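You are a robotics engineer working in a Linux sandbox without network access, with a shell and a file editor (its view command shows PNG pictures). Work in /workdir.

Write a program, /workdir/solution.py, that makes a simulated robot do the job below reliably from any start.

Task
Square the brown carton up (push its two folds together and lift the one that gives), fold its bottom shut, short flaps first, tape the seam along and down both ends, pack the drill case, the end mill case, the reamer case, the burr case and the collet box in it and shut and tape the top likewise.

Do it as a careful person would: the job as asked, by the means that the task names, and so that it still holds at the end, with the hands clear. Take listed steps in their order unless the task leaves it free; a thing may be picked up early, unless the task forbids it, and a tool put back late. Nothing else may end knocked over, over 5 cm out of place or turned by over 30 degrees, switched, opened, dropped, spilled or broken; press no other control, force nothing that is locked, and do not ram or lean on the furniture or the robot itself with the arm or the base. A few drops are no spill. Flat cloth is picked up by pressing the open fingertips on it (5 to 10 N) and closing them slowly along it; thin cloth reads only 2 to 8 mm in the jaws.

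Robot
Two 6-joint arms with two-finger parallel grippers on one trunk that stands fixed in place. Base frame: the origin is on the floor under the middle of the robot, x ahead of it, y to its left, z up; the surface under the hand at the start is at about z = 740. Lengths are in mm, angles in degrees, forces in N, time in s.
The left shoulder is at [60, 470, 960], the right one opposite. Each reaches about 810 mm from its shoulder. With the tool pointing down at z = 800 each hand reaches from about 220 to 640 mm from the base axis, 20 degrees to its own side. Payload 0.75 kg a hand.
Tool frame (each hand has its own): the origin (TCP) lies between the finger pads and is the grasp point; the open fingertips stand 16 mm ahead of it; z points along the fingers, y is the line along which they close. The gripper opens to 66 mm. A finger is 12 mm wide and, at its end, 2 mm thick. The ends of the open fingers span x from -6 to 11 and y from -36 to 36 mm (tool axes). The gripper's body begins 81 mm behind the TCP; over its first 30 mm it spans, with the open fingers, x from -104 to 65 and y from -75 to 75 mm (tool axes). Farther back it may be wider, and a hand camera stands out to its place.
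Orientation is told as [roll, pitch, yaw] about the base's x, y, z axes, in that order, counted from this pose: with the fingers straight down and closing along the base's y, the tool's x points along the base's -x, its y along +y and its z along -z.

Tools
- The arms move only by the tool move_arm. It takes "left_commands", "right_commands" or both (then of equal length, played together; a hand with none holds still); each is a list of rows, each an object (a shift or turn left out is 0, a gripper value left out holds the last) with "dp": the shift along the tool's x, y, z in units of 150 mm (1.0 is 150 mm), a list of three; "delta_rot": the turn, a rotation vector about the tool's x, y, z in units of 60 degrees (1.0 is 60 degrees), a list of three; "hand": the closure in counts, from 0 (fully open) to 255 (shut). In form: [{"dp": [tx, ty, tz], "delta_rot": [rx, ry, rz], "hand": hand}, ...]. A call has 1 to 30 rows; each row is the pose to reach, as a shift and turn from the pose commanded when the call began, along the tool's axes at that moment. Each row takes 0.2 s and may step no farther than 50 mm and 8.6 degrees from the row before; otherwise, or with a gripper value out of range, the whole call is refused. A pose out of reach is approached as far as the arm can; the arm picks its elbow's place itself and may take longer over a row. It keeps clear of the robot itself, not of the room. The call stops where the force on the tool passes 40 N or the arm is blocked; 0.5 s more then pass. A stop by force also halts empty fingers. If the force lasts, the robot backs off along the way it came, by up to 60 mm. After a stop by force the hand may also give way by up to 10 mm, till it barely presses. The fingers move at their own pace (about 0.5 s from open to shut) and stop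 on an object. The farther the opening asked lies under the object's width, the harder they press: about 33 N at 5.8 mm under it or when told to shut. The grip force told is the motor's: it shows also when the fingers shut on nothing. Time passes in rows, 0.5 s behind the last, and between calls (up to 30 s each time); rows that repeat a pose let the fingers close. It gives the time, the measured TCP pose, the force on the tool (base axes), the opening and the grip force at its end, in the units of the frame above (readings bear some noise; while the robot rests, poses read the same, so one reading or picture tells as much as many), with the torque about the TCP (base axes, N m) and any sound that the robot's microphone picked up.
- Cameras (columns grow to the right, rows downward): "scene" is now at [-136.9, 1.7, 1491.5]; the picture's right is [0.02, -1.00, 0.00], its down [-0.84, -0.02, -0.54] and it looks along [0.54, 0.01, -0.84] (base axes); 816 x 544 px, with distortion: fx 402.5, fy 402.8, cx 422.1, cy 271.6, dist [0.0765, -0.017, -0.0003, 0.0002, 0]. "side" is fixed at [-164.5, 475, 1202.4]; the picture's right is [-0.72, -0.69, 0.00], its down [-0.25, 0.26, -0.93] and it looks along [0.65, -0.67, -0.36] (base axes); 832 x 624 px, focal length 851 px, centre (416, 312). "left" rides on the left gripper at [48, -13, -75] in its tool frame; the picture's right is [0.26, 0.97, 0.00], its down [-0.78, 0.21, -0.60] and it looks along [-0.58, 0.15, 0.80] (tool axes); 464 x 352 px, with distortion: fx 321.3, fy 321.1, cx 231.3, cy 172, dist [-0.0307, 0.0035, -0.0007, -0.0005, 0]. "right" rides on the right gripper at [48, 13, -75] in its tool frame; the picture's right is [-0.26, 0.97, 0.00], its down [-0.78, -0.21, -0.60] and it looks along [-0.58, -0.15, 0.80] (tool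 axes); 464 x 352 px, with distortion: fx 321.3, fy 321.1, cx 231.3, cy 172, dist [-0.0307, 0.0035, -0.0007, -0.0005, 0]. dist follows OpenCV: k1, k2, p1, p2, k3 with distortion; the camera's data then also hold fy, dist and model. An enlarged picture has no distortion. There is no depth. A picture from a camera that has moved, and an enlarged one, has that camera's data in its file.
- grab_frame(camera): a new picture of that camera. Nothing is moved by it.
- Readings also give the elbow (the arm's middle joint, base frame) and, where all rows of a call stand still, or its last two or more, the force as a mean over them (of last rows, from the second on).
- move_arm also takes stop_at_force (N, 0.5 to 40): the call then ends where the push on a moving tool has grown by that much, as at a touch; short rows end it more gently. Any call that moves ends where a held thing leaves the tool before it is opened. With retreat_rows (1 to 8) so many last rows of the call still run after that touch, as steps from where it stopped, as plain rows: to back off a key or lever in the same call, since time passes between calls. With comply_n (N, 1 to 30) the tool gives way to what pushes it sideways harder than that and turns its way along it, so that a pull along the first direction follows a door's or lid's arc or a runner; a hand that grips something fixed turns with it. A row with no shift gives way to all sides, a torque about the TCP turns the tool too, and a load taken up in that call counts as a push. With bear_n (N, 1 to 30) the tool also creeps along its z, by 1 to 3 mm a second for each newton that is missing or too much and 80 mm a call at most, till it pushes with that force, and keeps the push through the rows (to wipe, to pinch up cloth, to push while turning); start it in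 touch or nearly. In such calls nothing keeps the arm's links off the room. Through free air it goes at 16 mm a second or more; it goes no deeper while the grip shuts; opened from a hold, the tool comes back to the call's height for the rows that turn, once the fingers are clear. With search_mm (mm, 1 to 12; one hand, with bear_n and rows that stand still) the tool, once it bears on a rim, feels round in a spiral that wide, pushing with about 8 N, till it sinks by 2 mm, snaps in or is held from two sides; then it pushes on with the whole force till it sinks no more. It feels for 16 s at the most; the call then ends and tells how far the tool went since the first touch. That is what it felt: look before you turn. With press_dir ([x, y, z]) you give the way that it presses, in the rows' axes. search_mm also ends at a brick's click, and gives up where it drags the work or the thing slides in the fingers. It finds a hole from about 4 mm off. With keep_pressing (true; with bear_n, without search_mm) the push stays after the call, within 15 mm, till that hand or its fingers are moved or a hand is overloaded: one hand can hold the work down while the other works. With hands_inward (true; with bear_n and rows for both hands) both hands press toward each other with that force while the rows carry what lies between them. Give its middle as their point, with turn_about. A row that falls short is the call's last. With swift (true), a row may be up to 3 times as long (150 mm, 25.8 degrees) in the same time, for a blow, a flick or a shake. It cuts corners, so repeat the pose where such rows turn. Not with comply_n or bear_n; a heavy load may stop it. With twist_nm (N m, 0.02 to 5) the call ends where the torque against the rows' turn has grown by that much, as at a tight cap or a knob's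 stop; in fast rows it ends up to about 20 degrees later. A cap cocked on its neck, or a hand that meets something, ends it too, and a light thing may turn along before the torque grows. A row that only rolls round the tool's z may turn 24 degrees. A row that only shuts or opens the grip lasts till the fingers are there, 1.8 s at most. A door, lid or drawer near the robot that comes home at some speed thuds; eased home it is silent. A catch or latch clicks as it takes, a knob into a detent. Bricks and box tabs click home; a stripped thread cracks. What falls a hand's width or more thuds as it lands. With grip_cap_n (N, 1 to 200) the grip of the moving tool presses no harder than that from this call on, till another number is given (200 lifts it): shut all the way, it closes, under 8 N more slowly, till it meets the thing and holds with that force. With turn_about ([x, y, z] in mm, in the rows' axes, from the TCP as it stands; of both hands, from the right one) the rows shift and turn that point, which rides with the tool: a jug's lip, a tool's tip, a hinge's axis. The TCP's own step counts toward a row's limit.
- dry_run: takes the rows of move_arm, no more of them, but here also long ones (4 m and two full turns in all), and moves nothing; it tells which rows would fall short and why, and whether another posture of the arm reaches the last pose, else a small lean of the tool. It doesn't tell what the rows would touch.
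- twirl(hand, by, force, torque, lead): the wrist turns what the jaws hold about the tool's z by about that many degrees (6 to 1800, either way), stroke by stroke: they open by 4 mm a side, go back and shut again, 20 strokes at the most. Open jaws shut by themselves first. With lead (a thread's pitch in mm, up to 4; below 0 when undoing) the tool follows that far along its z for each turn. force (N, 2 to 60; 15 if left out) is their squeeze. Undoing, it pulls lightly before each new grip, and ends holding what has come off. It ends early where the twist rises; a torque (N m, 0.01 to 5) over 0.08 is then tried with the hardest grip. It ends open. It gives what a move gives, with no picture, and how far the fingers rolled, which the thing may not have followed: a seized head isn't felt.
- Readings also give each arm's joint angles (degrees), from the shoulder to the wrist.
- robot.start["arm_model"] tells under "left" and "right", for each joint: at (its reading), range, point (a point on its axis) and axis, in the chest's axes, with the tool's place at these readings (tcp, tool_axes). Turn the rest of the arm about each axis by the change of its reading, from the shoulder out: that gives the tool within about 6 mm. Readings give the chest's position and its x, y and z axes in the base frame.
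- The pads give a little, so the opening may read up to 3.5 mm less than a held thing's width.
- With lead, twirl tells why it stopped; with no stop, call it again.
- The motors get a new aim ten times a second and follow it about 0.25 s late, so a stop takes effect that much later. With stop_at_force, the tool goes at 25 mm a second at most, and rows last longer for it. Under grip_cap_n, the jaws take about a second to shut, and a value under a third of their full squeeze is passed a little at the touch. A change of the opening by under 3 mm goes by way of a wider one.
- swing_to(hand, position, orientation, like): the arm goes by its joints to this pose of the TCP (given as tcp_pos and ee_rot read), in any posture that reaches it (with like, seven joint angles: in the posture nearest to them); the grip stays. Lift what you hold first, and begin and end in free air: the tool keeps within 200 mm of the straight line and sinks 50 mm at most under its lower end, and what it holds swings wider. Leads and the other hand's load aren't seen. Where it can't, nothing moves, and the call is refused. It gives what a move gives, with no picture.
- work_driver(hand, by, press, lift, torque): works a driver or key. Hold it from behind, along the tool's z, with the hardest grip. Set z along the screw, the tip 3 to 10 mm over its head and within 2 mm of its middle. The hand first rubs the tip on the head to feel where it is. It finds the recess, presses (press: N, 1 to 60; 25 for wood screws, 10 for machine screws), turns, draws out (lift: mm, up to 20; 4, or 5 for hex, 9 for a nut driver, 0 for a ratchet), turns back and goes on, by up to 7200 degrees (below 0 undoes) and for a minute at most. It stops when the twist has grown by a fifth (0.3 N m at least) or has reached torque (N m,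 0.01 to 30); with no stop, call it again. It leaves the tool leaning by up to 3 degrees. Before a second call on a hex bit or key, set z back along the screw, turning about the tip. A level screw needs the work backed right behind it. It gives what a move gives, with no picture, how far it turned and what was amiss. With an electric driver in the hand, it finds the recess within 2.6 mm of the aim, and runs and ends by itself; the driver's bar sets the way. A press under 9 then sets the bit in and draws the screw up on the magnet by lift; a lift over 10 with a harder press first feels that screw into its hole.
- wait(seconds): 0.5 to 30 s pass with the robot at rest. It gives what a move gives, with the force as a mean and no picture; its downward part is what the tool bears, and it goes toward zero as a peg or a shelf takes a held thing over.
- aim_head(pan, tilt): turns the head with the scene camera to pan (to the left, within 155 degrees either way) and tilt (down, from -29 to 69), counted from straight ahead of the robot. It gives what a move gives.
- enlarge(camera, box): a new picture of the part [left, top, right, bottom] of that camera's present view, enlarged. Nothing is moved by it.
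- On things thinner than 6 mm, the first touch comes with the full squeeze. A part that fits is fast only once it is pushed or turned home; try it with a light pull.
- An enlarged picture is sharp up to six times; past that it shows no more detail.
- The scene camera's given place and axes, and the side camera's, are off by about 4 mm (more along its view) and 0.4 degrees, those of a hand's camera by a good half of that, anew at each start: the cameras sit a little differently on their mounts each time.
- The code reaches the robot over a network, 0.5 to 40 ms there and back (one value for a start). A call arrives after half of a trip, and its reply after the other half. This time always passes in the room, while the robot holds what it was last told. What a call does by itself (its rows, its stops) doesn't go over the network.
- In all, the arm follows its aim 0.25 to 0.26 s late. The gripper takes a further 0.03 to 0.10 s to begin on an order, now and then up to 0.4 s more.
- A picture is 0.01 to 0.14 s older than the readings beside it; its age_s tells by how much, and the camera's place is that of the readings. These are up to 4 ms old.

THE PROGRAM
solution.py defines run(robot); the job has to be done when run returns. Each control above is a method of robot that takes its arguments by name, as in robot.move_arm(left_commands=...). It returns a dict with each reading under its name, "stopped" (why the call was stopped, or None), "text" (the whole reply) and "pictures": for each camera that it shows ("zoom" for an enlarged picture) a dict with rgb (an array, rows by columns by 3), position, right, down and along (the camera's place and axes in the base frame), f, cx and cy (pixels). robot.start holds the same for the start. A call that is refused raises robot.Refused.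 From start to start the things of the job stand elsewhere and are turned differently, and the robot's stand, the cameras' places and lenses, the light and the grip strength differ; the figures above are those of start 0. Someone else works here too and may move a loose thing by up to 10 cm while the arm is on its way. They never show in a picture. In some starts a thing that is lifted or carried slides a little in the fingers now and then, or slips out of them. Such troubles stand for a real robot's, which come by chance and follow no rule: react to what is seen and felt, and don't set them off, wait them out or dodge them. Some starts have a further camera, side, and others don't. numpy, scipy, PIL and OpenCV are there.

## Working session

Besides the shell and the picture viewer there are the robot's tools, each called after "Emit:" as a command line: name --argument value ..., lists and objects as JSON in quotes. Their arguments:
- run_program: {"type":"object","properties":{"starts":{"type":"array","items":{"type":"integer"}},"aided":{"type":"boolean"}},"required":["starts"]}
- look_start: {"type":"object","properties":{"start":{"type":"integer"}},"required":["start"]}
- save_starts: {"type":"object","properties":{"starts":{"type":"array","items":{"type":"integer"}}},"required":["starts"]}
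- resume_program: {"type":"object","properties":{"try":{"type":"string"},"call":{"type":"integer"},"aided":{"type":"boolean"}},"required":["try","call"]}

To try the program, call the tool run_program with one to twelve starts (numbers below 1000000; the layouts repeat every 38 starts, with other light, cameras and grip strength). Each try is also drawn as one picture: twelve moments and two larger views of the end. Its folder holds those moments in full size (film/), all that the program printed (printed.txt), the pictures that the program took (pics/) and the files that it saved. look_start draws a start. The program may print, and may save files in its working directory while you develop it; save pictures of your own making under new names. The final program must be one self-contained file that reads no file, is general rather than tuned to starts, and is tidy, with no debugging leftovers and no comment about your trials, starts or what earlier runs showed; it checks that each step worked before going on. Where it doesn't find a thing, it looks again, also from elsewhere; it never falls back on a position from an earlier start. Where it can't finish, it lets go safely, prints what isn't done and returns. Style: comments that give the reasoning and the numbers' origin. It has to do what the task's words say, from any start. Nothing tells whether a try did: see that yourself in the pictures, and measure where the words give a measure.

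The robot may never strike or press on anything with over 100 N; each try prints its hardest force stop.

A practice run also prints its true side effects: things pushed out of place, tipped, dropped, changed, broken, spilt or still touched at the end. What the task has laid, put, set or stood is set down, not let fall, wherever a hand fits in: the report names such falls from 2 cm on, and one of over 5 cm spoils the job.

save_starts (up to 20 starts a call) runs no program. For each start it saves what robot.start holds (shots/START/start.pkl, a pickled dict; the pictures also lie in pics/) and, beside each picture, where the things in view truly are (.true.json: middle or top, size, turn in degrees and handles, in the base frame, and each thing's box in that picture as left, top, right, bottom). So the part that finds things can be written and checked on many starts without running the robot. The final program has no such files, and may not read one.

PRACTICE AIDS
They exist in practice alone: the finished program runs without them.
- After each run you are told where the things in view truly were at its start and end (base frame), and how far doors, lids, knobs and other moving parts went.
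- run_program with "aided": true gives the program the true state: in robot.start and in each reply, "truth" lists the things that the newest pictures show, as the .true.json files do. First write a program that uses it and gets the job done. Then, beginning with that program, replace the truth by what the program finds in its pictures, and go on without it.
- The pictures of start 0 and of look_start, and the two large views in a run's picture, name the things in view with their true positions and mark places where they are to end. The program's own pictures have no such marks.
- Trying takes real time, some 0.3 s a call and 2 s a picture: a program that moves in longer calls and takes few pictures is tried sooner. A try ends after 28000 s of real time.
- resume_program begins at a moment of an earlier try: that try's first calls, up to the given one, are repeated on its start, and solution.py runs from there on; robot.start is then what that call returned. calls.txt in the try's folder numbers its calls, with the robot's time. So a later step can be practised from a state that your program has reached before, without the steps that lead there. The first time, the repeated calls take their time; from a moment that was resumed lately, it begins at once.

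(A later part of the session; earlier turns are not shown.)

```bash
cd /workdir/dev; cat ../runs/097_start102/log.txt | tail -60; ls ../runs | tail -5
```

```text
[203] [-160.   15.  282.] read [-162.8   24.3] true [-169.2   -0.6   14.6] [281.6  -2.3] F [ 6.  9. -9.] w 21.7 [-2.9] 
  [204] grip [-56.4 -17.5  -5.3] 53
[206] [-145.  -55.  282.] read [-149.4  -54. ] true [-156.8    5.1  -57.7] [282.1   1. ] F [-7. -8. -2.] w 21.7 [-2.9] 
[209] [-116.  -30.  282.    7.    2.] read [-97.2 -26.8] true [-116.9    1.   -34.8] [279.8   0.4] F [-4. -0. -8.] w 22.5 [-2.9] 
[211] [-116.  -16.  282.    6.    3.] read [-96.6  -7.4] true [-118.8    1.   -16.9] [279.    0.5] F [-2.  2. -9.] w 22.5 [-2.9]  rip
[213] [-116.  -12.  282.    6.    2.] read [-96.5  -7.1] true [-117.5   -0.9  -15.4] [279.3   0. ] F [-1.  4. -8.] w 22.3 [-2.9] 
[215] [-116.   -8.  282.    6.    2.] read [-96.8  -5.4] true [-117.5   -0.9  -14.4] [279.3   0. ] F [-1.  4. -8.] w 22.3 [-2.9] 
[217] [-116.   -4.  282.    6.    2.] read [-96.5   3. ] true [-118.6   -1.5   -5.1] [278.8  -0.3] F [-0.  6. -8.] w 22.3 [-2.9] 
[219] [-116.    0.  282.    6.    2.] read [-93.8  12.1] true [-116.1   -1.3    3.6] [279.3  -0. ] F [ 2.  7. -7.] w 22.3 [-2.8] 
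[221] [-116.    4.  282.    6.    2.] read [-88.1  18.2] true [-108.5   -2.5    9.6] [280.2  -0.1] F [ 2.  7. -7.] w 22.6 [-2.7] 
[223] [-80.   10.5 279.    3.   -7. ] read [-67.3  16.1] true [-73.    4.   12.9] [281.1   0.3] F [-5. -8.  8.] w 21.9 [-2.7]  rip, rip
[225] [-20.   10.5 276.    3.   -8. ] read [-8.4 14.8] true [-13.3   4.1  13.1] [278.1   0.3] F [-4. -6.  9.] w 21.9 [-2.7]  rip, rip
[231] [ 65.   14.8 208.    3.   -8. ] read [75.7  9.5] true [67.   0.8 13.2] [207.9  -0.7] F [-7.  6.  0.] w 22.0 [-2.4]  rip, rip, rip rip, rip
[233] [ 69.   12.5 208.    3.   -8. ] read [77.3  9.3] true [69.3  3.  12.2] [207.9   0.2] F [-6.  6. -1.] w 22.0 [-2.4] 
[235] [ 73.   12.5 208.    3.   -8. ] read [81.2  9.1] true [72.6  2.3 12.4] [207.8  -0.2] F [-6.  5. -1.] w 22.0 [-2.4] 
[237] [ 77.   12.5 208.    3.   -8. ] read [87.1  8.8] true [79.5  4.2 13.2] [207.9   0.2] F [-5.  6. -0.] w 22.0 [-2.4] 
[239] [ 81.   12.5 208.    3.   -8. ] read [90.5  8.8] true [81.3  5.  13.6] [207.7   0.3] F [-7.  6. -1.] w 22.0 [-2.4] 
[241] [ 85.   12.5 208.    3.   -8. ] read [93.5  8.6] true [85.9  4.  13.2] [207.9   0.2] F [-7.  6. -1.] w 22.0 [-2.4] 
[243] [ 89.   12.5 208.    3.   -8. ] read [98.   8.7] true [89.2  3.5 13.4] [207.8  -0.2] F [-7.  6. -1.] w 22.0 [-2.4] 
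[245] [ 93.   12.5 208.    3.   -8. ] read [102.    9.3] true [92.6  4.6 13.6] [207.7   0.3] F [-7.  7. -1.] w 22.0 [-2.4] 
[247] [ 97.   12.5 208.    3.   -8. ] read [113.2   4.6] true [109.7   5.6   4. ] [210.3  -0.3] F [-6.  6. -4.] w 22.0 [-2.4] 
[249] [101.   12.5 208.    3.   -8. ] read [119.  -1.] true [113.5   6.8  -2. ] [211.5   0.5] F [-7.  6. -5.] w 21.9 [-2.4] 
[251] [101.   -3.5 208.   -7.    0. ] read [104.8  15.5] true [107.1  -1.3   6. ] [209.7  -0.6] F [18. -8.  1.] w 22.1 [-2.7] 
[253] [104.8 -12.5 208.   -7.   -2. ] read [104.8  14.9] true [105.1  -0.2   7.4] [208.3  -0.4] F [8. 2. 6.] w 22.1 [-2.9] 
[255] [104.8 -40.5 208.   -7.   -2. ] read [111.    0.2] true [102.7  -1.5   7. ] [201.6  -1.3] F [14. -3. 10.] w 21.8 [-5.1] 
[257] [156.    5.2 250. ] read [146.7   6.7] true [143.3   0.    6.8] [249.7   0.8] F [ 5. -9. -1.] w 21.9 [-5.2] 
[259] [150.  60. 255.] read [143.3  59.5] true [136.6   2.8  60.1] [254.4   1. ] F [-0. -0. -7.] w 21.9 [-5.1] 
  [259] strip whole True
  [260] NOTE heard: snap None
[261] [-130.   40.  280.] read [-131.8   45.9] true [-136.8    4.    44.2] [279.8   0.1] F [  6.   8. -10.] w 21.9 [-5.1]  snap
Traceback (most recent call last):
  File "/workdir/dev/harness.py", line 178, in run
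    try: fn(job)
         ~~^^^^^
  File "solution.py", line 4, in <lambda>
    run=within_ck('092_start102/tape.pkl',lambda j:(j.tape(),j.return_gun(),j.check_tape()),gl)
                                                                            ~~~~~~~~~~~~^^
  File "/workdir/dev/sol.py", line 2244, in check_tape
    raise Trouble('the tape does not run along the seam and down its left end')
sol.Trouble: the tape does not run along the seam and down its left end
== [275] END t=563 cpu=16 heard eard: rip, ripheard: rip, rip, ripheard: rip, ripheard: snap
    [346.0, -161.0, 864.0] -34.0 90 bbf=90.5 bw=90.8 lbf=92.8 lw=89.2
    true [390.2 -98.2 863.9] yaw -34.1 up [ 0. -0. -1.] th 89.2 | seen [390.5 -94.2 146.6  -1.1 912.   90.   90.   90.   90. ]
093_start102
094_start102
095_start102
096_start102
097_start102
```

```bash
cd /workdir/src; wc -l *.py; cat g_job.py
```

```text
   234 a_model.py
   278 b_arms.py
   549 c_vision.py
   113 d_eyes.py
   288 e_paths.py
   218 f_plan.py
   712 g_job.py
  2392 total


# ---------------------------------------------------------------------------------------------
# The job

def moved(before, after, limit=12):
    """Whether two sightings (x, y, yaw, ...) differ by more than sightings do."""
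    return np.hypot(*np.subtract(after[:2], before[:2])) > limit or abs(wrap(after[2] - before[2])) > 8


class Job:
    """Each step begins with a look and ends with a check, so that it can be tried again."""

    def __init__(self, robot):
        self.motion = Motion(robot)
        self.eyes = Eyes(self.motion)
        self.layout = self.flat = self.drag = self.lying = self.carton = self.gun = None
        self.grip = None                    # how the right hand holds the gun
        self.taped = False                  # a strip is laid, and has yet to be checked
        self.held = None                    # the case in a hand, the hand, and the path it came by
        self.sunk = NONE                    # how far under its plan that hand found the table
        self.upset = set()                  # cases that may not lie label up any more

    # Looking

    def find(self, name, near, view):
        """A case that a hand has lost or missed may lie on any side, and then look like the gun's handle."""
        gun = [placed(solid, self.gun, GUN_HEIGHT) for solid, _ in GUN_PARTS]
        return find_case(view, name, vec(*near[:2], TABLE), (0, 90, 180) if name in self.upset else (0,), gun)

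    def look_at_case(self, name, near=vec(460, 80, 0), width=800):
        return self.eyes.search(name, partial(self.find, name, near), vec(*near[:2], TABLE), width)

    def look_from_above(self, name):
        """The carton may hide a case from the head, but not from a hand over it."""
        point, obstacles = vec(*self.layout.cases[name][:2], TABLE), self.layout.obstacles(name)
        options = [(hand, tip_at(point + 200 * Z - back * heading(way), leaning(heading(way), lean)))
                   for back, lean in ((50, -15), (120, 0)) for hand in HANDS for way in range(0, 360, 30)]
        hand, pose = max(options, key=lambda option: min(ease(*option, 66, obstacles), 30))
        self.motion.begin({hand: [pose]}, {hand: 66})
        seen = self.find(name, point, self.eyes.hand_view(hand))
        self.motion.rest(hand)
        return seen

    def locate(self, name):
        """Look for a case where it was, from above, and all over the table."""
        place = self.layout.cases[name]
        seen = self.find(name, place, self.eyes.view(vec(*place[:2], TABLE), 450))
        seen = self.look_from_above(name) if seen is None else seen
        self.layout.cases[name] = self.look_at_case(name, place) if seen is None else seen

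    def look_at_gun(self, near, width=550, rolls=(0,)):
        return self.eyes.search('tape gun', partial(find_gun, rolls=rolls), vec(*near[:2], GUN_HEIGHT), width)

    def look_for(self, find, guess, height):
        return self.eyes.search('carton', lambda view: find(view, self.eyes.card(view), guess),
                                vec(*guess[:2], height), 560)

    def look_at_flat(self):
        self.flat = self.look_for(find_flat_again, self.flat, TABLE)
        return self.flat

    def look_at_lying(self):
        self.lying = self.look_for(find_lying, self.lying, TABLE + SHORT / 2)
        return self.lying

    def look(self, **expected):
        self.carton = self.look_for(find_standing, self.carton._replace(**expected), self.carton.height - 40)
        return self.carton

    def approach(self, look, route, jaws):
        """Bring the hands to the start of a route over a thing. It may have been moved meanwhile,
        so look again from there; the first, unhindered look counts if the two agree."""
        found = look()
        for _ in range(3):
            self.motion.begin(route(found), jaws)
            if not moved(found, look()):
                return found
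            self.motion.rest(*HANDS)
            found = look()
        raise Trouble('the work does not stay in its place')

    def survey(self):
        motion, eyes = self.motion, self.eyes
        motion.glide({hand: [motion.folded(hand), REST[hand]] for hand in HANDS})
        eyes.calibrate()
        self.flat = eyes.search('flat carton', find_flat, vec(420, -270, TABLE), 800)
        self.gun = self.look_at_gun(vec(480, -570), 750)
        cases = {name: self.look_at_case(name) for name in CASES}
        table = eyes.map_table([placed(block(size * Z / 2, size), cases[name]) for name, (_, size) in CASES.items()]
                               + [placed(block(*part), self.gun, GUN_HEIGHT) for part in GUN_SHAPE]
                               + [placed(SHEET, self.flat)])
        fixed = [PLATE] + gun_boxes(self.gun) + table.behind()
        self.drag = plan_drag(self.flat, fixed)
        self.layout = Layout(table, fixed, traffic(self.drag, self.gun), cases)

    # The cases

    def aim_at(self, name, hand, grasp, height):
        """Bring the open hand over a case; its camera has the last look, from a little behind."""
        motion, cases, opening = self.motion, self.layout.cases, CASES[name][1][1] + 16
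        place, obstacles = cases[name], self.layout.obstacles(name)
        pose = on_table(name, grasp, place)
        top = lifting(hand, pose, height)[-1]
        hovers = [shifted(lifting(hand, pose, up)[-1], -back * heading(place[2] + grasp.turn))
                  for up, back in ((80, 45), (100, 25), (80, 10), (60, 0))]
        hover = max(hovers, key=lambda option: min(
            12, *(ease(hand, passed, opening, obstacles) for passed in blend(top, option, 4))))
        motion.travel({hand: postures(hand, top)[0][0]}, {hand: opening})
        motion.move(hand, hover)
        motion.trim(hand)
        seen = self.find(name, place, self.eyes.hand_view(hand))
        if seen is None:
            motion.move(hand, top)
            motion.rest(hand)
            self.locate(name)
            seen = cases[name]
            motion.travel({hand: postures(hand, top)[0][0]})
        turn = wrap(seen[2] - place[2], 360 / len(grasps(name, packing=True)))
        cases[name] = vec(*seen[:2], place[2] + turn, seen[3])
        if moved(place, cases[name], 20):
            raise Trouble(f'the {name} has been moved')

    def pick(self, name, hand, grasp, height):
        """Take a case and lift it. The cases are so low that the fingers first feel for the table."""
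        motion = self.motion
        self.aim_at(name, hand, grasp, height)
        path = lifting(hand, on_table(name, grasp, self.layout.cases[name]), height)
        motion.move(hand, path[1])
        motion.settle(hand)
        upset, self.upset = self.upset, self.upset | {name}
        gap = hand_points(path[0], motion.opening(hand))[:, 2].min() - TABLE
        motion.move(hand, shifted(path[0], -gap * Z), shifted(path[0], -(gap + 3) * Z)._replace(push=-3 * Z), step=10)
        self.sunk = (path[0].p[2] - gap - motion.pose(hand).p[2]) * Z
        if self.sunk[2] < -13:
            raise Trouble(f'the fingers came down on something, not beside the {name}')
        path = [shifted(pose, -self.sunk) for pose in path]
        motion.move(hand, path[0])
        motion.grip({hand: 0}, grip_cap_n=200)
        self.check_held(name, hand)
        self.held = name, hand, path
        motion.move(hand, *path[1:], step=20)
        self.check_held(name, hand)
        self.upset = upset

    def check_held(self, name, hand):
        if not -6 < self.motion.opening(hand) - CASES[name][1][1] < 5:
            raise Trouble(f'the {name} is not squarely in the jaws ({self.motion.opening(hand)} mm)')

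    def set_down(self, path, opening):
        """Carry the case to the first pose of a path, and on till it bears on what is under it."""
        motion, (name, hand, _) = self.motion, self.held
        motion.glide({hand: [postures(hand, path[0])[0][0]]})
        motion.trim(hand)
        motion.move(hand, *path[1:-1], step=15)
        motion.settle(hand)
        motion.move(hand, path[-1]._replace(push=-1.5 * Z), step=6)
        if motion.lag(hand)[2] < -15:
            raise Trouble(f'the {name} is caught on something above its place')
        motion.grip({hand: motion.opening(hand) + opening + 1})
        self.held = None
        motion.move(hand, *path[-2::-1], step=20)
        motion.rest(hand)

    def draw(self, hand, path):
        """Move a thing under the fingertips."""
        motion = self.motion
        motion.travel({hand: postures(hand, path[0])[0][0]}, {hand: 0})
        motion.move(hand, path[1], step=15)
        motion.settle(hand)
        motion.move(hand, *path[2:], step=8)
        motion.rest(hand)

    def draw_case(self, name, plan):
        """Tells whether there was a way to."""
        if plan:
            self.upset.add(name)
            self.draw(*plan)
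            self.locate(name)
        return bool(plan)

    def lay_flat(self, name):
        """Find a case, and tip it over if it stands on a narrow side."""
        layout, (_, width, height) = self.layout, CASES[name][1]
        self.locate(name)
        for _ in range(3):
            if layout.cases[name][3] != 90 or abs(width - height) < 5:
                return
            self.draw_case(name, layout.toppling(name))
        raise Trouble(f'the {name} stands on its edge')

    def improve(self, names):
        """Put the first of these cases that allows it in a better place, or else draw one nearer."""
        layout = self.layout
        for name in names:
            if move := layout.parking(name):
                hand, grasp, place = move
                self.pick(name, hand, grasp, layout.carry)
                self.set_down(lifting(hand, shifted(on_table(name, grasp, place), -self.sunk), layout.carry)[::-1], 16)
                layout.cases[name] = self.look_at_case(name, place, 400)
                layout.parked.add(name)
                return True
        return any(not layout.all_holds(name) and self.draw_case(name, layout.drawing_near(name)) for name in names)

    def clear_table(self):
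        layout = self.layout
        layout.carton = [Box(vec(*self.flat[:2], TABLE), rot(Z, self.flat[2]), vec(175, 123, 12))]
        for name in CASES:
            self.lay_flat(name)
        for _ in range(3 * len(CASES)):
            if not self.improve(layout.to_move()):
                break
        for name in filter(layout.in_the_way, CASES):
            raise Trouble(f'there is no room to move the {name} out of the way')

    def is_packed(self, name):
        return shows_inside(self.eyes.view(self.carton.rim, 400), self.carton, name)

    def pack(self, name):
        carton, layout = self.look(), self.layout
        layout.carton, layout.carry = carton_boxes(carton), 190
        if not self.is_packed(name):        # it may have slipped from the fingers over the carton
            self.lay_flat(name)
            for _ in range(3):
                if layout.packing(name, layout.cases[name], carton)[0] > 0 or not self.improve([name]):
                    break
            room, hand, grasp = layout.packing(name, layout.cases[name], carton)
            if room < -6:
                raise Trouble(f'the {name} cannot be taken from where it lies')
            self.pick(name, hand, grasp, 190)
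            carton = self.carton if moved(carton, self.look()) else carton
            self.set_down([shifted(in_carton(name, grasp, carton, *how), -self.sunk)
                           for how in ((175, 0), (60, 0.8), (30, 1), (0, 1))], 8)
            if not self.is_packed(name):
                raise Trouble(f'the {name} does not show in the carton')
        del layout.cases[name]

    # The carton

    def drag_flat(self):
        """Drag the flat carton under the open right fingertips, pressed on with 6 N. It follows
        only 60 % of their turn, so a large one is overdone, and made before it goes on its way."""
        motion, via, end = self.motion, self.drag[1], self.drag[-1]

        def places(start):
            start = vec(*start[:2], wrap(start[2] + 90) - 90)
            turn = end[2] - start[2]
            return stirred(start, via, end if abs(turn) < 16 else vec(*via[:2], start[2] + np.clip(1.4 * turn, -70, 70)))

        way = places(self.approach(self.look_at_flat, lambda start: {
            RIGHT: [pressing_flat(start, 70)] + [pressing_flat(place) for place in places(start)]}, {RIGHT: 66}))
        motion.move(RIGHT, pressing_flat(way[0], 15))
        motion.settle(RIGHT)
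        motion.move(RIGHT, *(pressing_flat(place, push=6) for place in way), step=8, turn=2)
        motion.move(RIGHT, pressing_flat(way[-1]), pressing_flat(way[-1], 70))
        motion.rest(RIGHT)
        self.flat = self.eyes.search('flat carton', find_flat, vec(*way[-1][:2], TABLE), 600)

    def place_flat(self):
        self.look_at_flat()
        for _ in range(6):
            if not moved(self.drag[-1], self.flat, 20):
                return
            self.drag_flat()
        raise Trouble('the flat carton does not follow the fingers')

    def start_fold(self, place, height):
        """Push the folds together and lift the right one; tells whether it gave, and if not lays
        the carton down again. The flat carton's creases lie only 3 mm off the line of the push,
        so the fold gives only to 22 N from a fingertip 3 to 9 mm over the table, which is felt
        for first. By 35 degrees, a fold that gives has brought the hands 16 mm closer."""
        motion, way = self.motion, heading(place[2])
        motion.both(beside_folds(place, 20))
        motion.settle(*HANDS)
        motion.both(beside_folds(place, 0, 3), step=5)
        level = tip_of(motion.pose(RIGHT))[2] + height
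        for ahead, share in ((0, 1), (3, 0.8), (3, 0.7), (3, 0.6)):
            rise = level - tip_of(motion.pose(RIGHT))[2]
            motion.lift(RIGHT, share * rise * Z - ahead * way)
        offset = (motion.goal(RIGHT).p - squaring(place, 2)[1].p)[2] * Z

        def push(*steps):
            pairs = [squaring(place, *how) for how in steps]
            motion.both(*((left, right._replace(p=right.p + offset)) for left, right in pairs), step=8)
            return np.linalg.norm(tip_of(motion.pose(LEFT)) - tip_of(motion.pose(RIGHT)))

        if push((2, 0), (2, 6), (2, 20), (4, 22)) - push((10, 20), (20, 13), (35, 8)) > 7:
            return True
        push((15, 8), (2, 4), (2, 0))
        motion.both(beside_folds(place, 8), beside_folds(place, 20))
        return False

    def square_up(self):
        """Lift the fold that gives, and take the carton as far past square as it springs back."""
        motion = self.motion
        self.place_flat()
        place = self.approach(self.look_at_flat, lambda place: by_hand(
            [beside_folds(place, 80)] + [squaring(place, angle) for angle in (2, 35, 65, 95)]), {LEFT: 0, RIGHT: 0})
        way = heading(place[2])
        if not any(self.start_fold(place, height) for height in (6.5, 8, 5)):
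< truncated lines 309-409 >
...se Trouble(f'the gun\'s handle is not squarely in the jaws ({motion.opening(RIGHT)} mm)')

    def leave_handle(self):
        motion = self.motion
        motion.grip({RIGHT: 50})
        self.grip = None
        motion.lift(RIGHT, 30 * Z - 50 * motion.goal(RIGHT).R[:, 2])
        motion.rest(RIGHT)

    def lay_gun_back(self, up):
        """Lift the gun along a path by its handle's end, and lay it on its plate in its place."""
        motion, arm, down = self.motion, self.motion.arms[RIGHT], laying_gun(self.gun)
        motion.travel({RIGHT: postures(RIGHT, up[0])[0][0]}, {RIGHT: 50})
        motion.trim(RIGHT)
        self.take_handle(up[1])
        arm.load = GUN_WEIGHT, NONE
        motion.move(RIGHT, *up[2:], step=12)
        motion.glide({RIGHT: [postures(RIGHT, down[0])[0][0]]})
        motion.move(RIGHT, *down[1:-1], step=12)
        arm.load = 0.0, NONE
        motion.move(RIGHT, down[-1], step=5)
        self.leave_handle()

    def restore_gun(self):
        """See that the gun lies on its plate near its place; it may have slipped from the fingers."""
        for _ in range(6):
            place = self.look_at_gun(self.gun, 900, GUN_LIES)
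            if place[3] == 0 and np.hypot(*(place - self.gun)[:2]) < 40 and abs(wrap(place[2] - self.gun[2])) < 20:
                return
            place = self.look_at_gun(place, 550, GUN_LIES)
            if up := abs(place[3]) != 90 and hanging_gun(place, self.round_gun()):
                self.lay_gun_back(up)
            elif plan := drawing_gun(place, self.round_gun()):
                self.draw(*plan)
            else:
                break
        raise Trouble('the tape gun cannot be brought back to its place')

    def fetch_gun(self):
        motion = self.motion
        pose = on_gun(self.approach(lambda: self.look_at_gun(self.gun), lambda place: {
            RIGHT: [shifted(on_gun(place), height * Z) for height in (110, 0)]}, {RIGHT: 50}))
        self.take_handle(pose)
        self.grip = gun_grip(50)
        motion.arms[RIGHT].load = GUN_WEIGHT, self.grip.R.T @ vec(80, 10, 0)
        motion.move(RIGHT, shifted(pose, 40 * Z), step=8)
        motion.move(RIGHT, shifted(pose, 110 * Z))

    def carry_gun(self, pose):
        motion, arm, end = self.motion, self.motion.arms[RIGHT], postures(RIGHT, pose)[0][0]
        if arm.guessed or arm.q[4] < 0:
            return motion.travel({RIGHT: end})
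        table = Box(vec(0, 0, TABLE), np.eye(3), vec(2000, 2000, 25))
        motion.glide({RIGHT: gun_route(arm.q, end, self.grip, [table] + self.round_gun())})

    def roller(self):
        """Where the gun's roller is: along the seam, and over the rim."""
        pose = self.motion.pose(RIGHT)
        point = pose.p + pose.R @ self.grip.R.T @ (ROLLER - self.grip.p) - self.carton.rim
        return point @ self.carton.along, point[2]

    def roll(self, *way, step=6):
        self.motion.move(RIGHT, *(gunning(self.carton, self.grip, *how) for how in way), step=step, turn=3)

    def look_at_grip(self):
        motion = self.motion
        pose = motion.pose(RIGHT)
        grip = find_grip(self.eyes.view(pose.p - 40 * Z, 500), pose, self.grip)
        if grip is None or not 17 < motion.opening(RIGHT) < 28:
            raise Trouble('the gun is not squarely in the hand')
        self.grip = grip

    def steady_carton(self):
        """The left fingertips press on the far long flap, beside the gun's way."""
        motion, carton = self.motion, self.carton
        press = tip_at(carton.rim + 10 * carton.along - 55 * carton.across + 2 * Z,
                       leaning(-heading(carton.yaw - 55), 40, -90))
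        motion.lift(LEFT, 30 * Z + 10 * carton.along)
        motion.move(LEFT, shifted(press, 35 * Z), jaw=0)
        motion.move(LEFT, press, press._replace(push=-12 * Z), step=10)

    def lay_strip(self, halfway):
        """Press the tape on 58 mm down the right end, and roll up, along the seam and down the
        left end. The roller's radius is 14 mm. The tape sticks where the roller bears on it with
        2 N, and the joints' friction takes up to 3 N more. It snaps at a gap, but also where it
        meets another strip down an end. Tells whether it stayed whole from edge to edge."""
        motion = self.motion
        self.roll(BEFORE_END, step=20)
        self.look_at_grip()
        self.roll((-145, -55, 282), step=20)
        motion.settle(RIGHT)
        self.roll((-135, -58, 282), (-116, -58, 282), (-116, -58, 282, (7, 0)), (-116, -30, 282, (7, 2)))
        motion.heard = ''
        # The first edge is felt, since the handle may have slid in the jaws: the roller's middle
        # is about as far over the rim as it has gone ahead of the wall.
        self.roll((-116, -16, 282, (6, 3)), step=3)
        wall = self.roller()[0]
        for level in range(-12, 40, 4):
            self.roll((-116, level, 282, (6, 2)))
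            ahead = self.roller()[0] - wall
            if ahead > 4:
                break
        else:
            raise Trouble('the roller did not come to the first edge')
        for level in level - min(ahead, 14) + vec(15, 20, 25):
            self.roll((-115, level, 282, (5, 2)), (-109, level + 4, 281, (4, 0)), (-101, level + 2, 280, (3, -4)),
                      (-88, level, 279, (3, -7)), (-80, level, 279, (3, -7)), step=3)
            if self.roller()[0] > -80:
                break
        else:
            raise Trouble('the roller did not get over the first edge')
        self.roll((-20, level, 276, (3, -8)))
        level = self.roller()[1]
        halfway()
        self.roll(*((along, level, tilt, (3, -8)) for along, tilt in ((20, 262), (45, 235), (65, 208))))
        # The far edge is felt too: the roller leaps off it, by the play in wrist and jaws. The tape
        # bridges about 35 mm, so the roller is brought back up before it bears on the end.
        level = self.roller()[1]
        for along in range(69, 140, 4):
            self.roll((along, level + 3, 208, (3, -8)))
            if self.roller()[1] < level - 8:
                break
        else:
            raise Trouble('the roller did not drop over the far edge')
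        self.roll((along + 8, level - 13, 208), (along, level - 13, 208, (-7, 0)), step=3)
        along = self.roller()[0]
        self.roll((along, level - 22, 208, (-7, -2)), step=3)
        whole = 'snap' not in motion.heard
        self.roll((along, level - 50, 208, (-7, -2)), step=3)
        # Tilted and drawn away, the gun cuts the tape.
        along, height = self.roller()
        self.roll((along + 10, height, 222), (along + 45, height + 5, 250))
        self.roll((150, 60, 255), step=20)
        return whole

    def tape(self):
        """Once the tape holds the flaps, the left hand leaves the seam. A strip that has a gap
        gets another on top."""
        motion = self.motion
        self.carry_gun(gunning(self.carton, self.grip, *BEFORE_END))
        for halfway in (self.steady_carton, lambda: None, lambda: None):
            whole = self.lay_strip(halfway)
            self.roll((0, 70, 275), (-130, 40, 280), step=20)
            if whole:
                motion.lift(LEFT, 40 * Z)
                motion.rest(LEFT)
                return
        raise Trouble('the tape did not run in one piece')

    def return_gun(self):
        motion, pose = self.motion, on_gun(self.gun)
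        self.carry_gun(shifted(pose, 110 * Z))
        motion.move(RIGHT, shifted(pose, 40 * Z))
        motion.settle(RIGHT)
        motion.move(RIGHT, shifted(pose, 12 * Z), step=5)
        motion.arms[RIGHT].load = 0.0, NONE
        motion.move(RIGHT, pose, step=3)
        self.leave_handle()

    def check_tape(self):
        """The right end faces away from the head, so the right hand looks at it."""
        motion, carton = self.motion, self.look()
        if min(carton.flaps[2:]) < 80 or not shows_tape(self.eyes.view(carton.rim, 400), carton, 1):
            raise Trouble('the tape does not run along the seam and down its left end')
        way = heading(carton.yaw - 15)
        motion.begin({RIGHT: [tip_at(carton.sides[1][0] - 80 * way + 45 * Z, leaning(way, 30))]}, {RIGHT: 66})
        view = self.eyes.hand_view(RIGHT)
        motion.rest(RIGHT)
        if not shows_tape(view, carton, -1):
            raise Trouble('the tape does not run down the right end')

    def seal(self):
        self.restore_gun()
        if not self.taped:
            if moved(FOLDING, self.look(), 25) or abs(self.carton.skew) > 8:
                self.set_straight()
            if max(self.carton.flaps[2:]) < 25:     # else the long flaps cover the short ones
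                self.fold_short_flaps()
            self.fold_long_flaps()
            self.fetch_gun()
            self.tape()
            self.taped = True
            self.return_gun()
            self.restore_gun()
        self.taped = False
        self.check_tape()

    def turn_over(self):
        """Turn the carton onto its taped bottom, at the place for packing."""
        motion, high = self.motion, vec(*(FOLDING.rim + PACKING.rim)[:2] / 2, TABLE + 175)

        def route(carton):
            middle, yaw = carton.rim - DEPTH / 2 * Z, carton.yaw
            way = [turning_over(middle + 120 * Z, yaw, 180, gap=60), turning_over(middle, yaw, 180, gap=25),
                   turning_over(middle, yaw, 180), turning_over(middle, yaw, 180, 10),
                   turning_over(vec(*middle[:2], high[2]), yaw, 180, 10)]
            way += [turning_over(high, np.interp(roll, [120, 180], [PACKING.yaw, yaw]), roll, 10)
                    for roll in range(160, -1, -20)]
            return way + [turning_over(PACKING.rim - 8 * Z, PACKING.yaw, 0, 10)]

        way = route(self.approach(self.look, lambda carton: by_hand(route(carton)), {LEFT: 60, RIGHT: 0}))
        motion.both(way[1])
        motion.settle(*HANDS)
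        motion.both(*way[2:4], step=8)
        motion.both(*way[4:], step=12, turn=4)
        self.leave(PACKING.rim - DEPTH / 2 * Z, PACKING.yaw)
        self.carton = PACKING
        self.look(flaps=(0,) * 4)

    def leave(self, middle, yaw):
        self.motion.both(turning_over(middle, yaw, 0, 10), step=6)
        self.motion.both(*(turning_over(middle + 4 * Z, yaw, 0, gap=gap) for gap in (3, 25)), step=8)
        self.motion.both(turning_over(middle + 180 * Z, yaw, 0, gap=45))
        self.motion.rest(*HANDS)

    def spread_long_flaps(self):
        """Bend the long flaps outward, so that a hand fits in. Each hand pushes the harder the
        more it trails, which keeps the two in balance and the carton in its place."""
        motion = self.motion

        def route(carton):
            return ([spreading(carton, 0, gap=10, beyond=beyond) for beyond in (53, 0)]
                    + [spreading(carton, angle) for angle in range(0, 121, 15)])

        carton = self.approach(self.look, lambda carton: by_hand(route(carton)), {LEFT: 0, RIGHT: 64})
        motion.both(route(carton)[1])
        motion.bend(partial(spreading, carton), range(10, 116, 15), vec(4, 4))
        motion.call('wait', seconds=3)
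        motion.both(*(spreading(carton, angle, gap=5) for angle in (100, 80, 60)),
                    spreading(carton, 30, gap=10, beyond=73), step=12)
        motion.rest(*HANDS)
        if max(self.look(flaps=PACKING.flaps).flaps[2:]) > -35:
            raise Trouble('the long flaps have not stayed spread')

    def set_straight(self):
        """Slide the carton between the hands to the place for folding. The two left fingertips
        also bring the short wall square to the line of the push. They hold it 35 mm under the
        rim, which keeps the left gripper over the robot's deck."""
        motion, goal = self.motion, FOLDING._replace(height=self.carton.height)

        def route(carton):
            middle, yaw = carton.rim - 35 * Z, carton.yaw
            way = [turning_over(middle + 160 * Z, yaw, 0, gap=50), turning_over(middle, yaw, 0, gap=25),
                   turning_over(middle, yaw, 0), turning_over(middle, yaw, 0, 10)]
            return way + [turning_over(middle + k * (goal.rim - carton.rim), yaw + k * (goal.yaw - yaw), 0, 10)
                          for k in (0.25, 0.5, 0.75, 1)]

        way = route(self.approach(self.look, lambda carton: by_hand(route(carton)), {LEFT: 60, RIGHT: 0}))
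        motion.both(way[1])
        motion.settle(*HANDS)
        motion.both(*way[2:], step=8, turn=3)
        self.leave(goal.rim - 35 * Z, goal.yaw)
        if moved(goal, self.look(x=goal.x, y=goal.y, yaw=goal.yaw, skew=0), 25) or abs(self.carton.skew) > 10:
            raise Trouble('the carton does not stand square in its place')

    # The whole

    def withdraw(self):
        """After a trouble: lay what is held back where it came from, and take the hands away."""
        motion = self.motion
        if motion.opening(RIGHT) < 10:
            self.grip = None
        if not self.grip:
            motion.arms[RIGHT].load = 0.0, NONE
        if self.held:
            self.upset.add(self.held[0])
            self.held = self.held if motion.opening(self.held[1]) > 10 else None
        for hand in (RIGHT, LEFT):
            loaded = hand == RIGHT and self.grip or self.held and hand == self.held[1]
            if not loaded and 4 < motion.opening(hand) < 50:
                motion.pinch({hand: motion.opening(hand) + 15}, 200)
            motion.back_out(hand)
        if self.grip:
            self.return_gun()
        if self.held:
            _, hand, path = self.held
            motion.travel({hand: postures(hand, path[-1])[0][0]})
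            self.set_down(path[::-1], 16)

    def attempt(self, words, step, *arguments):
        """Try a step up to four times; tells whether it worked."""
        for _ in range(4):
            try:
                step(*arguments)
                return True
            except Trouble as trouble:
                print(f'Trying to {words}: {trouble}.')
            for _ in range(3):
                try:
                    self.withdraw()
                    break
                except Trouble as trouble:
                    print(f'Withdrawing: {trouble}.')
            else:
                break
        return False

    def steps(self):
        return [('look over the table', self.survey), ('make room', self.clear_table),
                ('square the carton up', self.square_up),
                ('stand it bottom up', self.stand_up), ('fold and tape its bottom', self.seal),
                ('turn it over', self.turn_over), ('spread its flaps', self.spread_long_flaps),
                *((f'pack the {name}', self.pack, name) for name in CASES),
                ('fold and tape its top', self.seal)]


def run(robot):
    job = Job(robot)
    steps = job.steps()
    while steps and job.attempt(*steps[0]):
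        del steps[0]
    print('Not done: ' + '; '.join(step[0] for step in steps) + '.' if steps else 'The carton is packed and sealed.')
```

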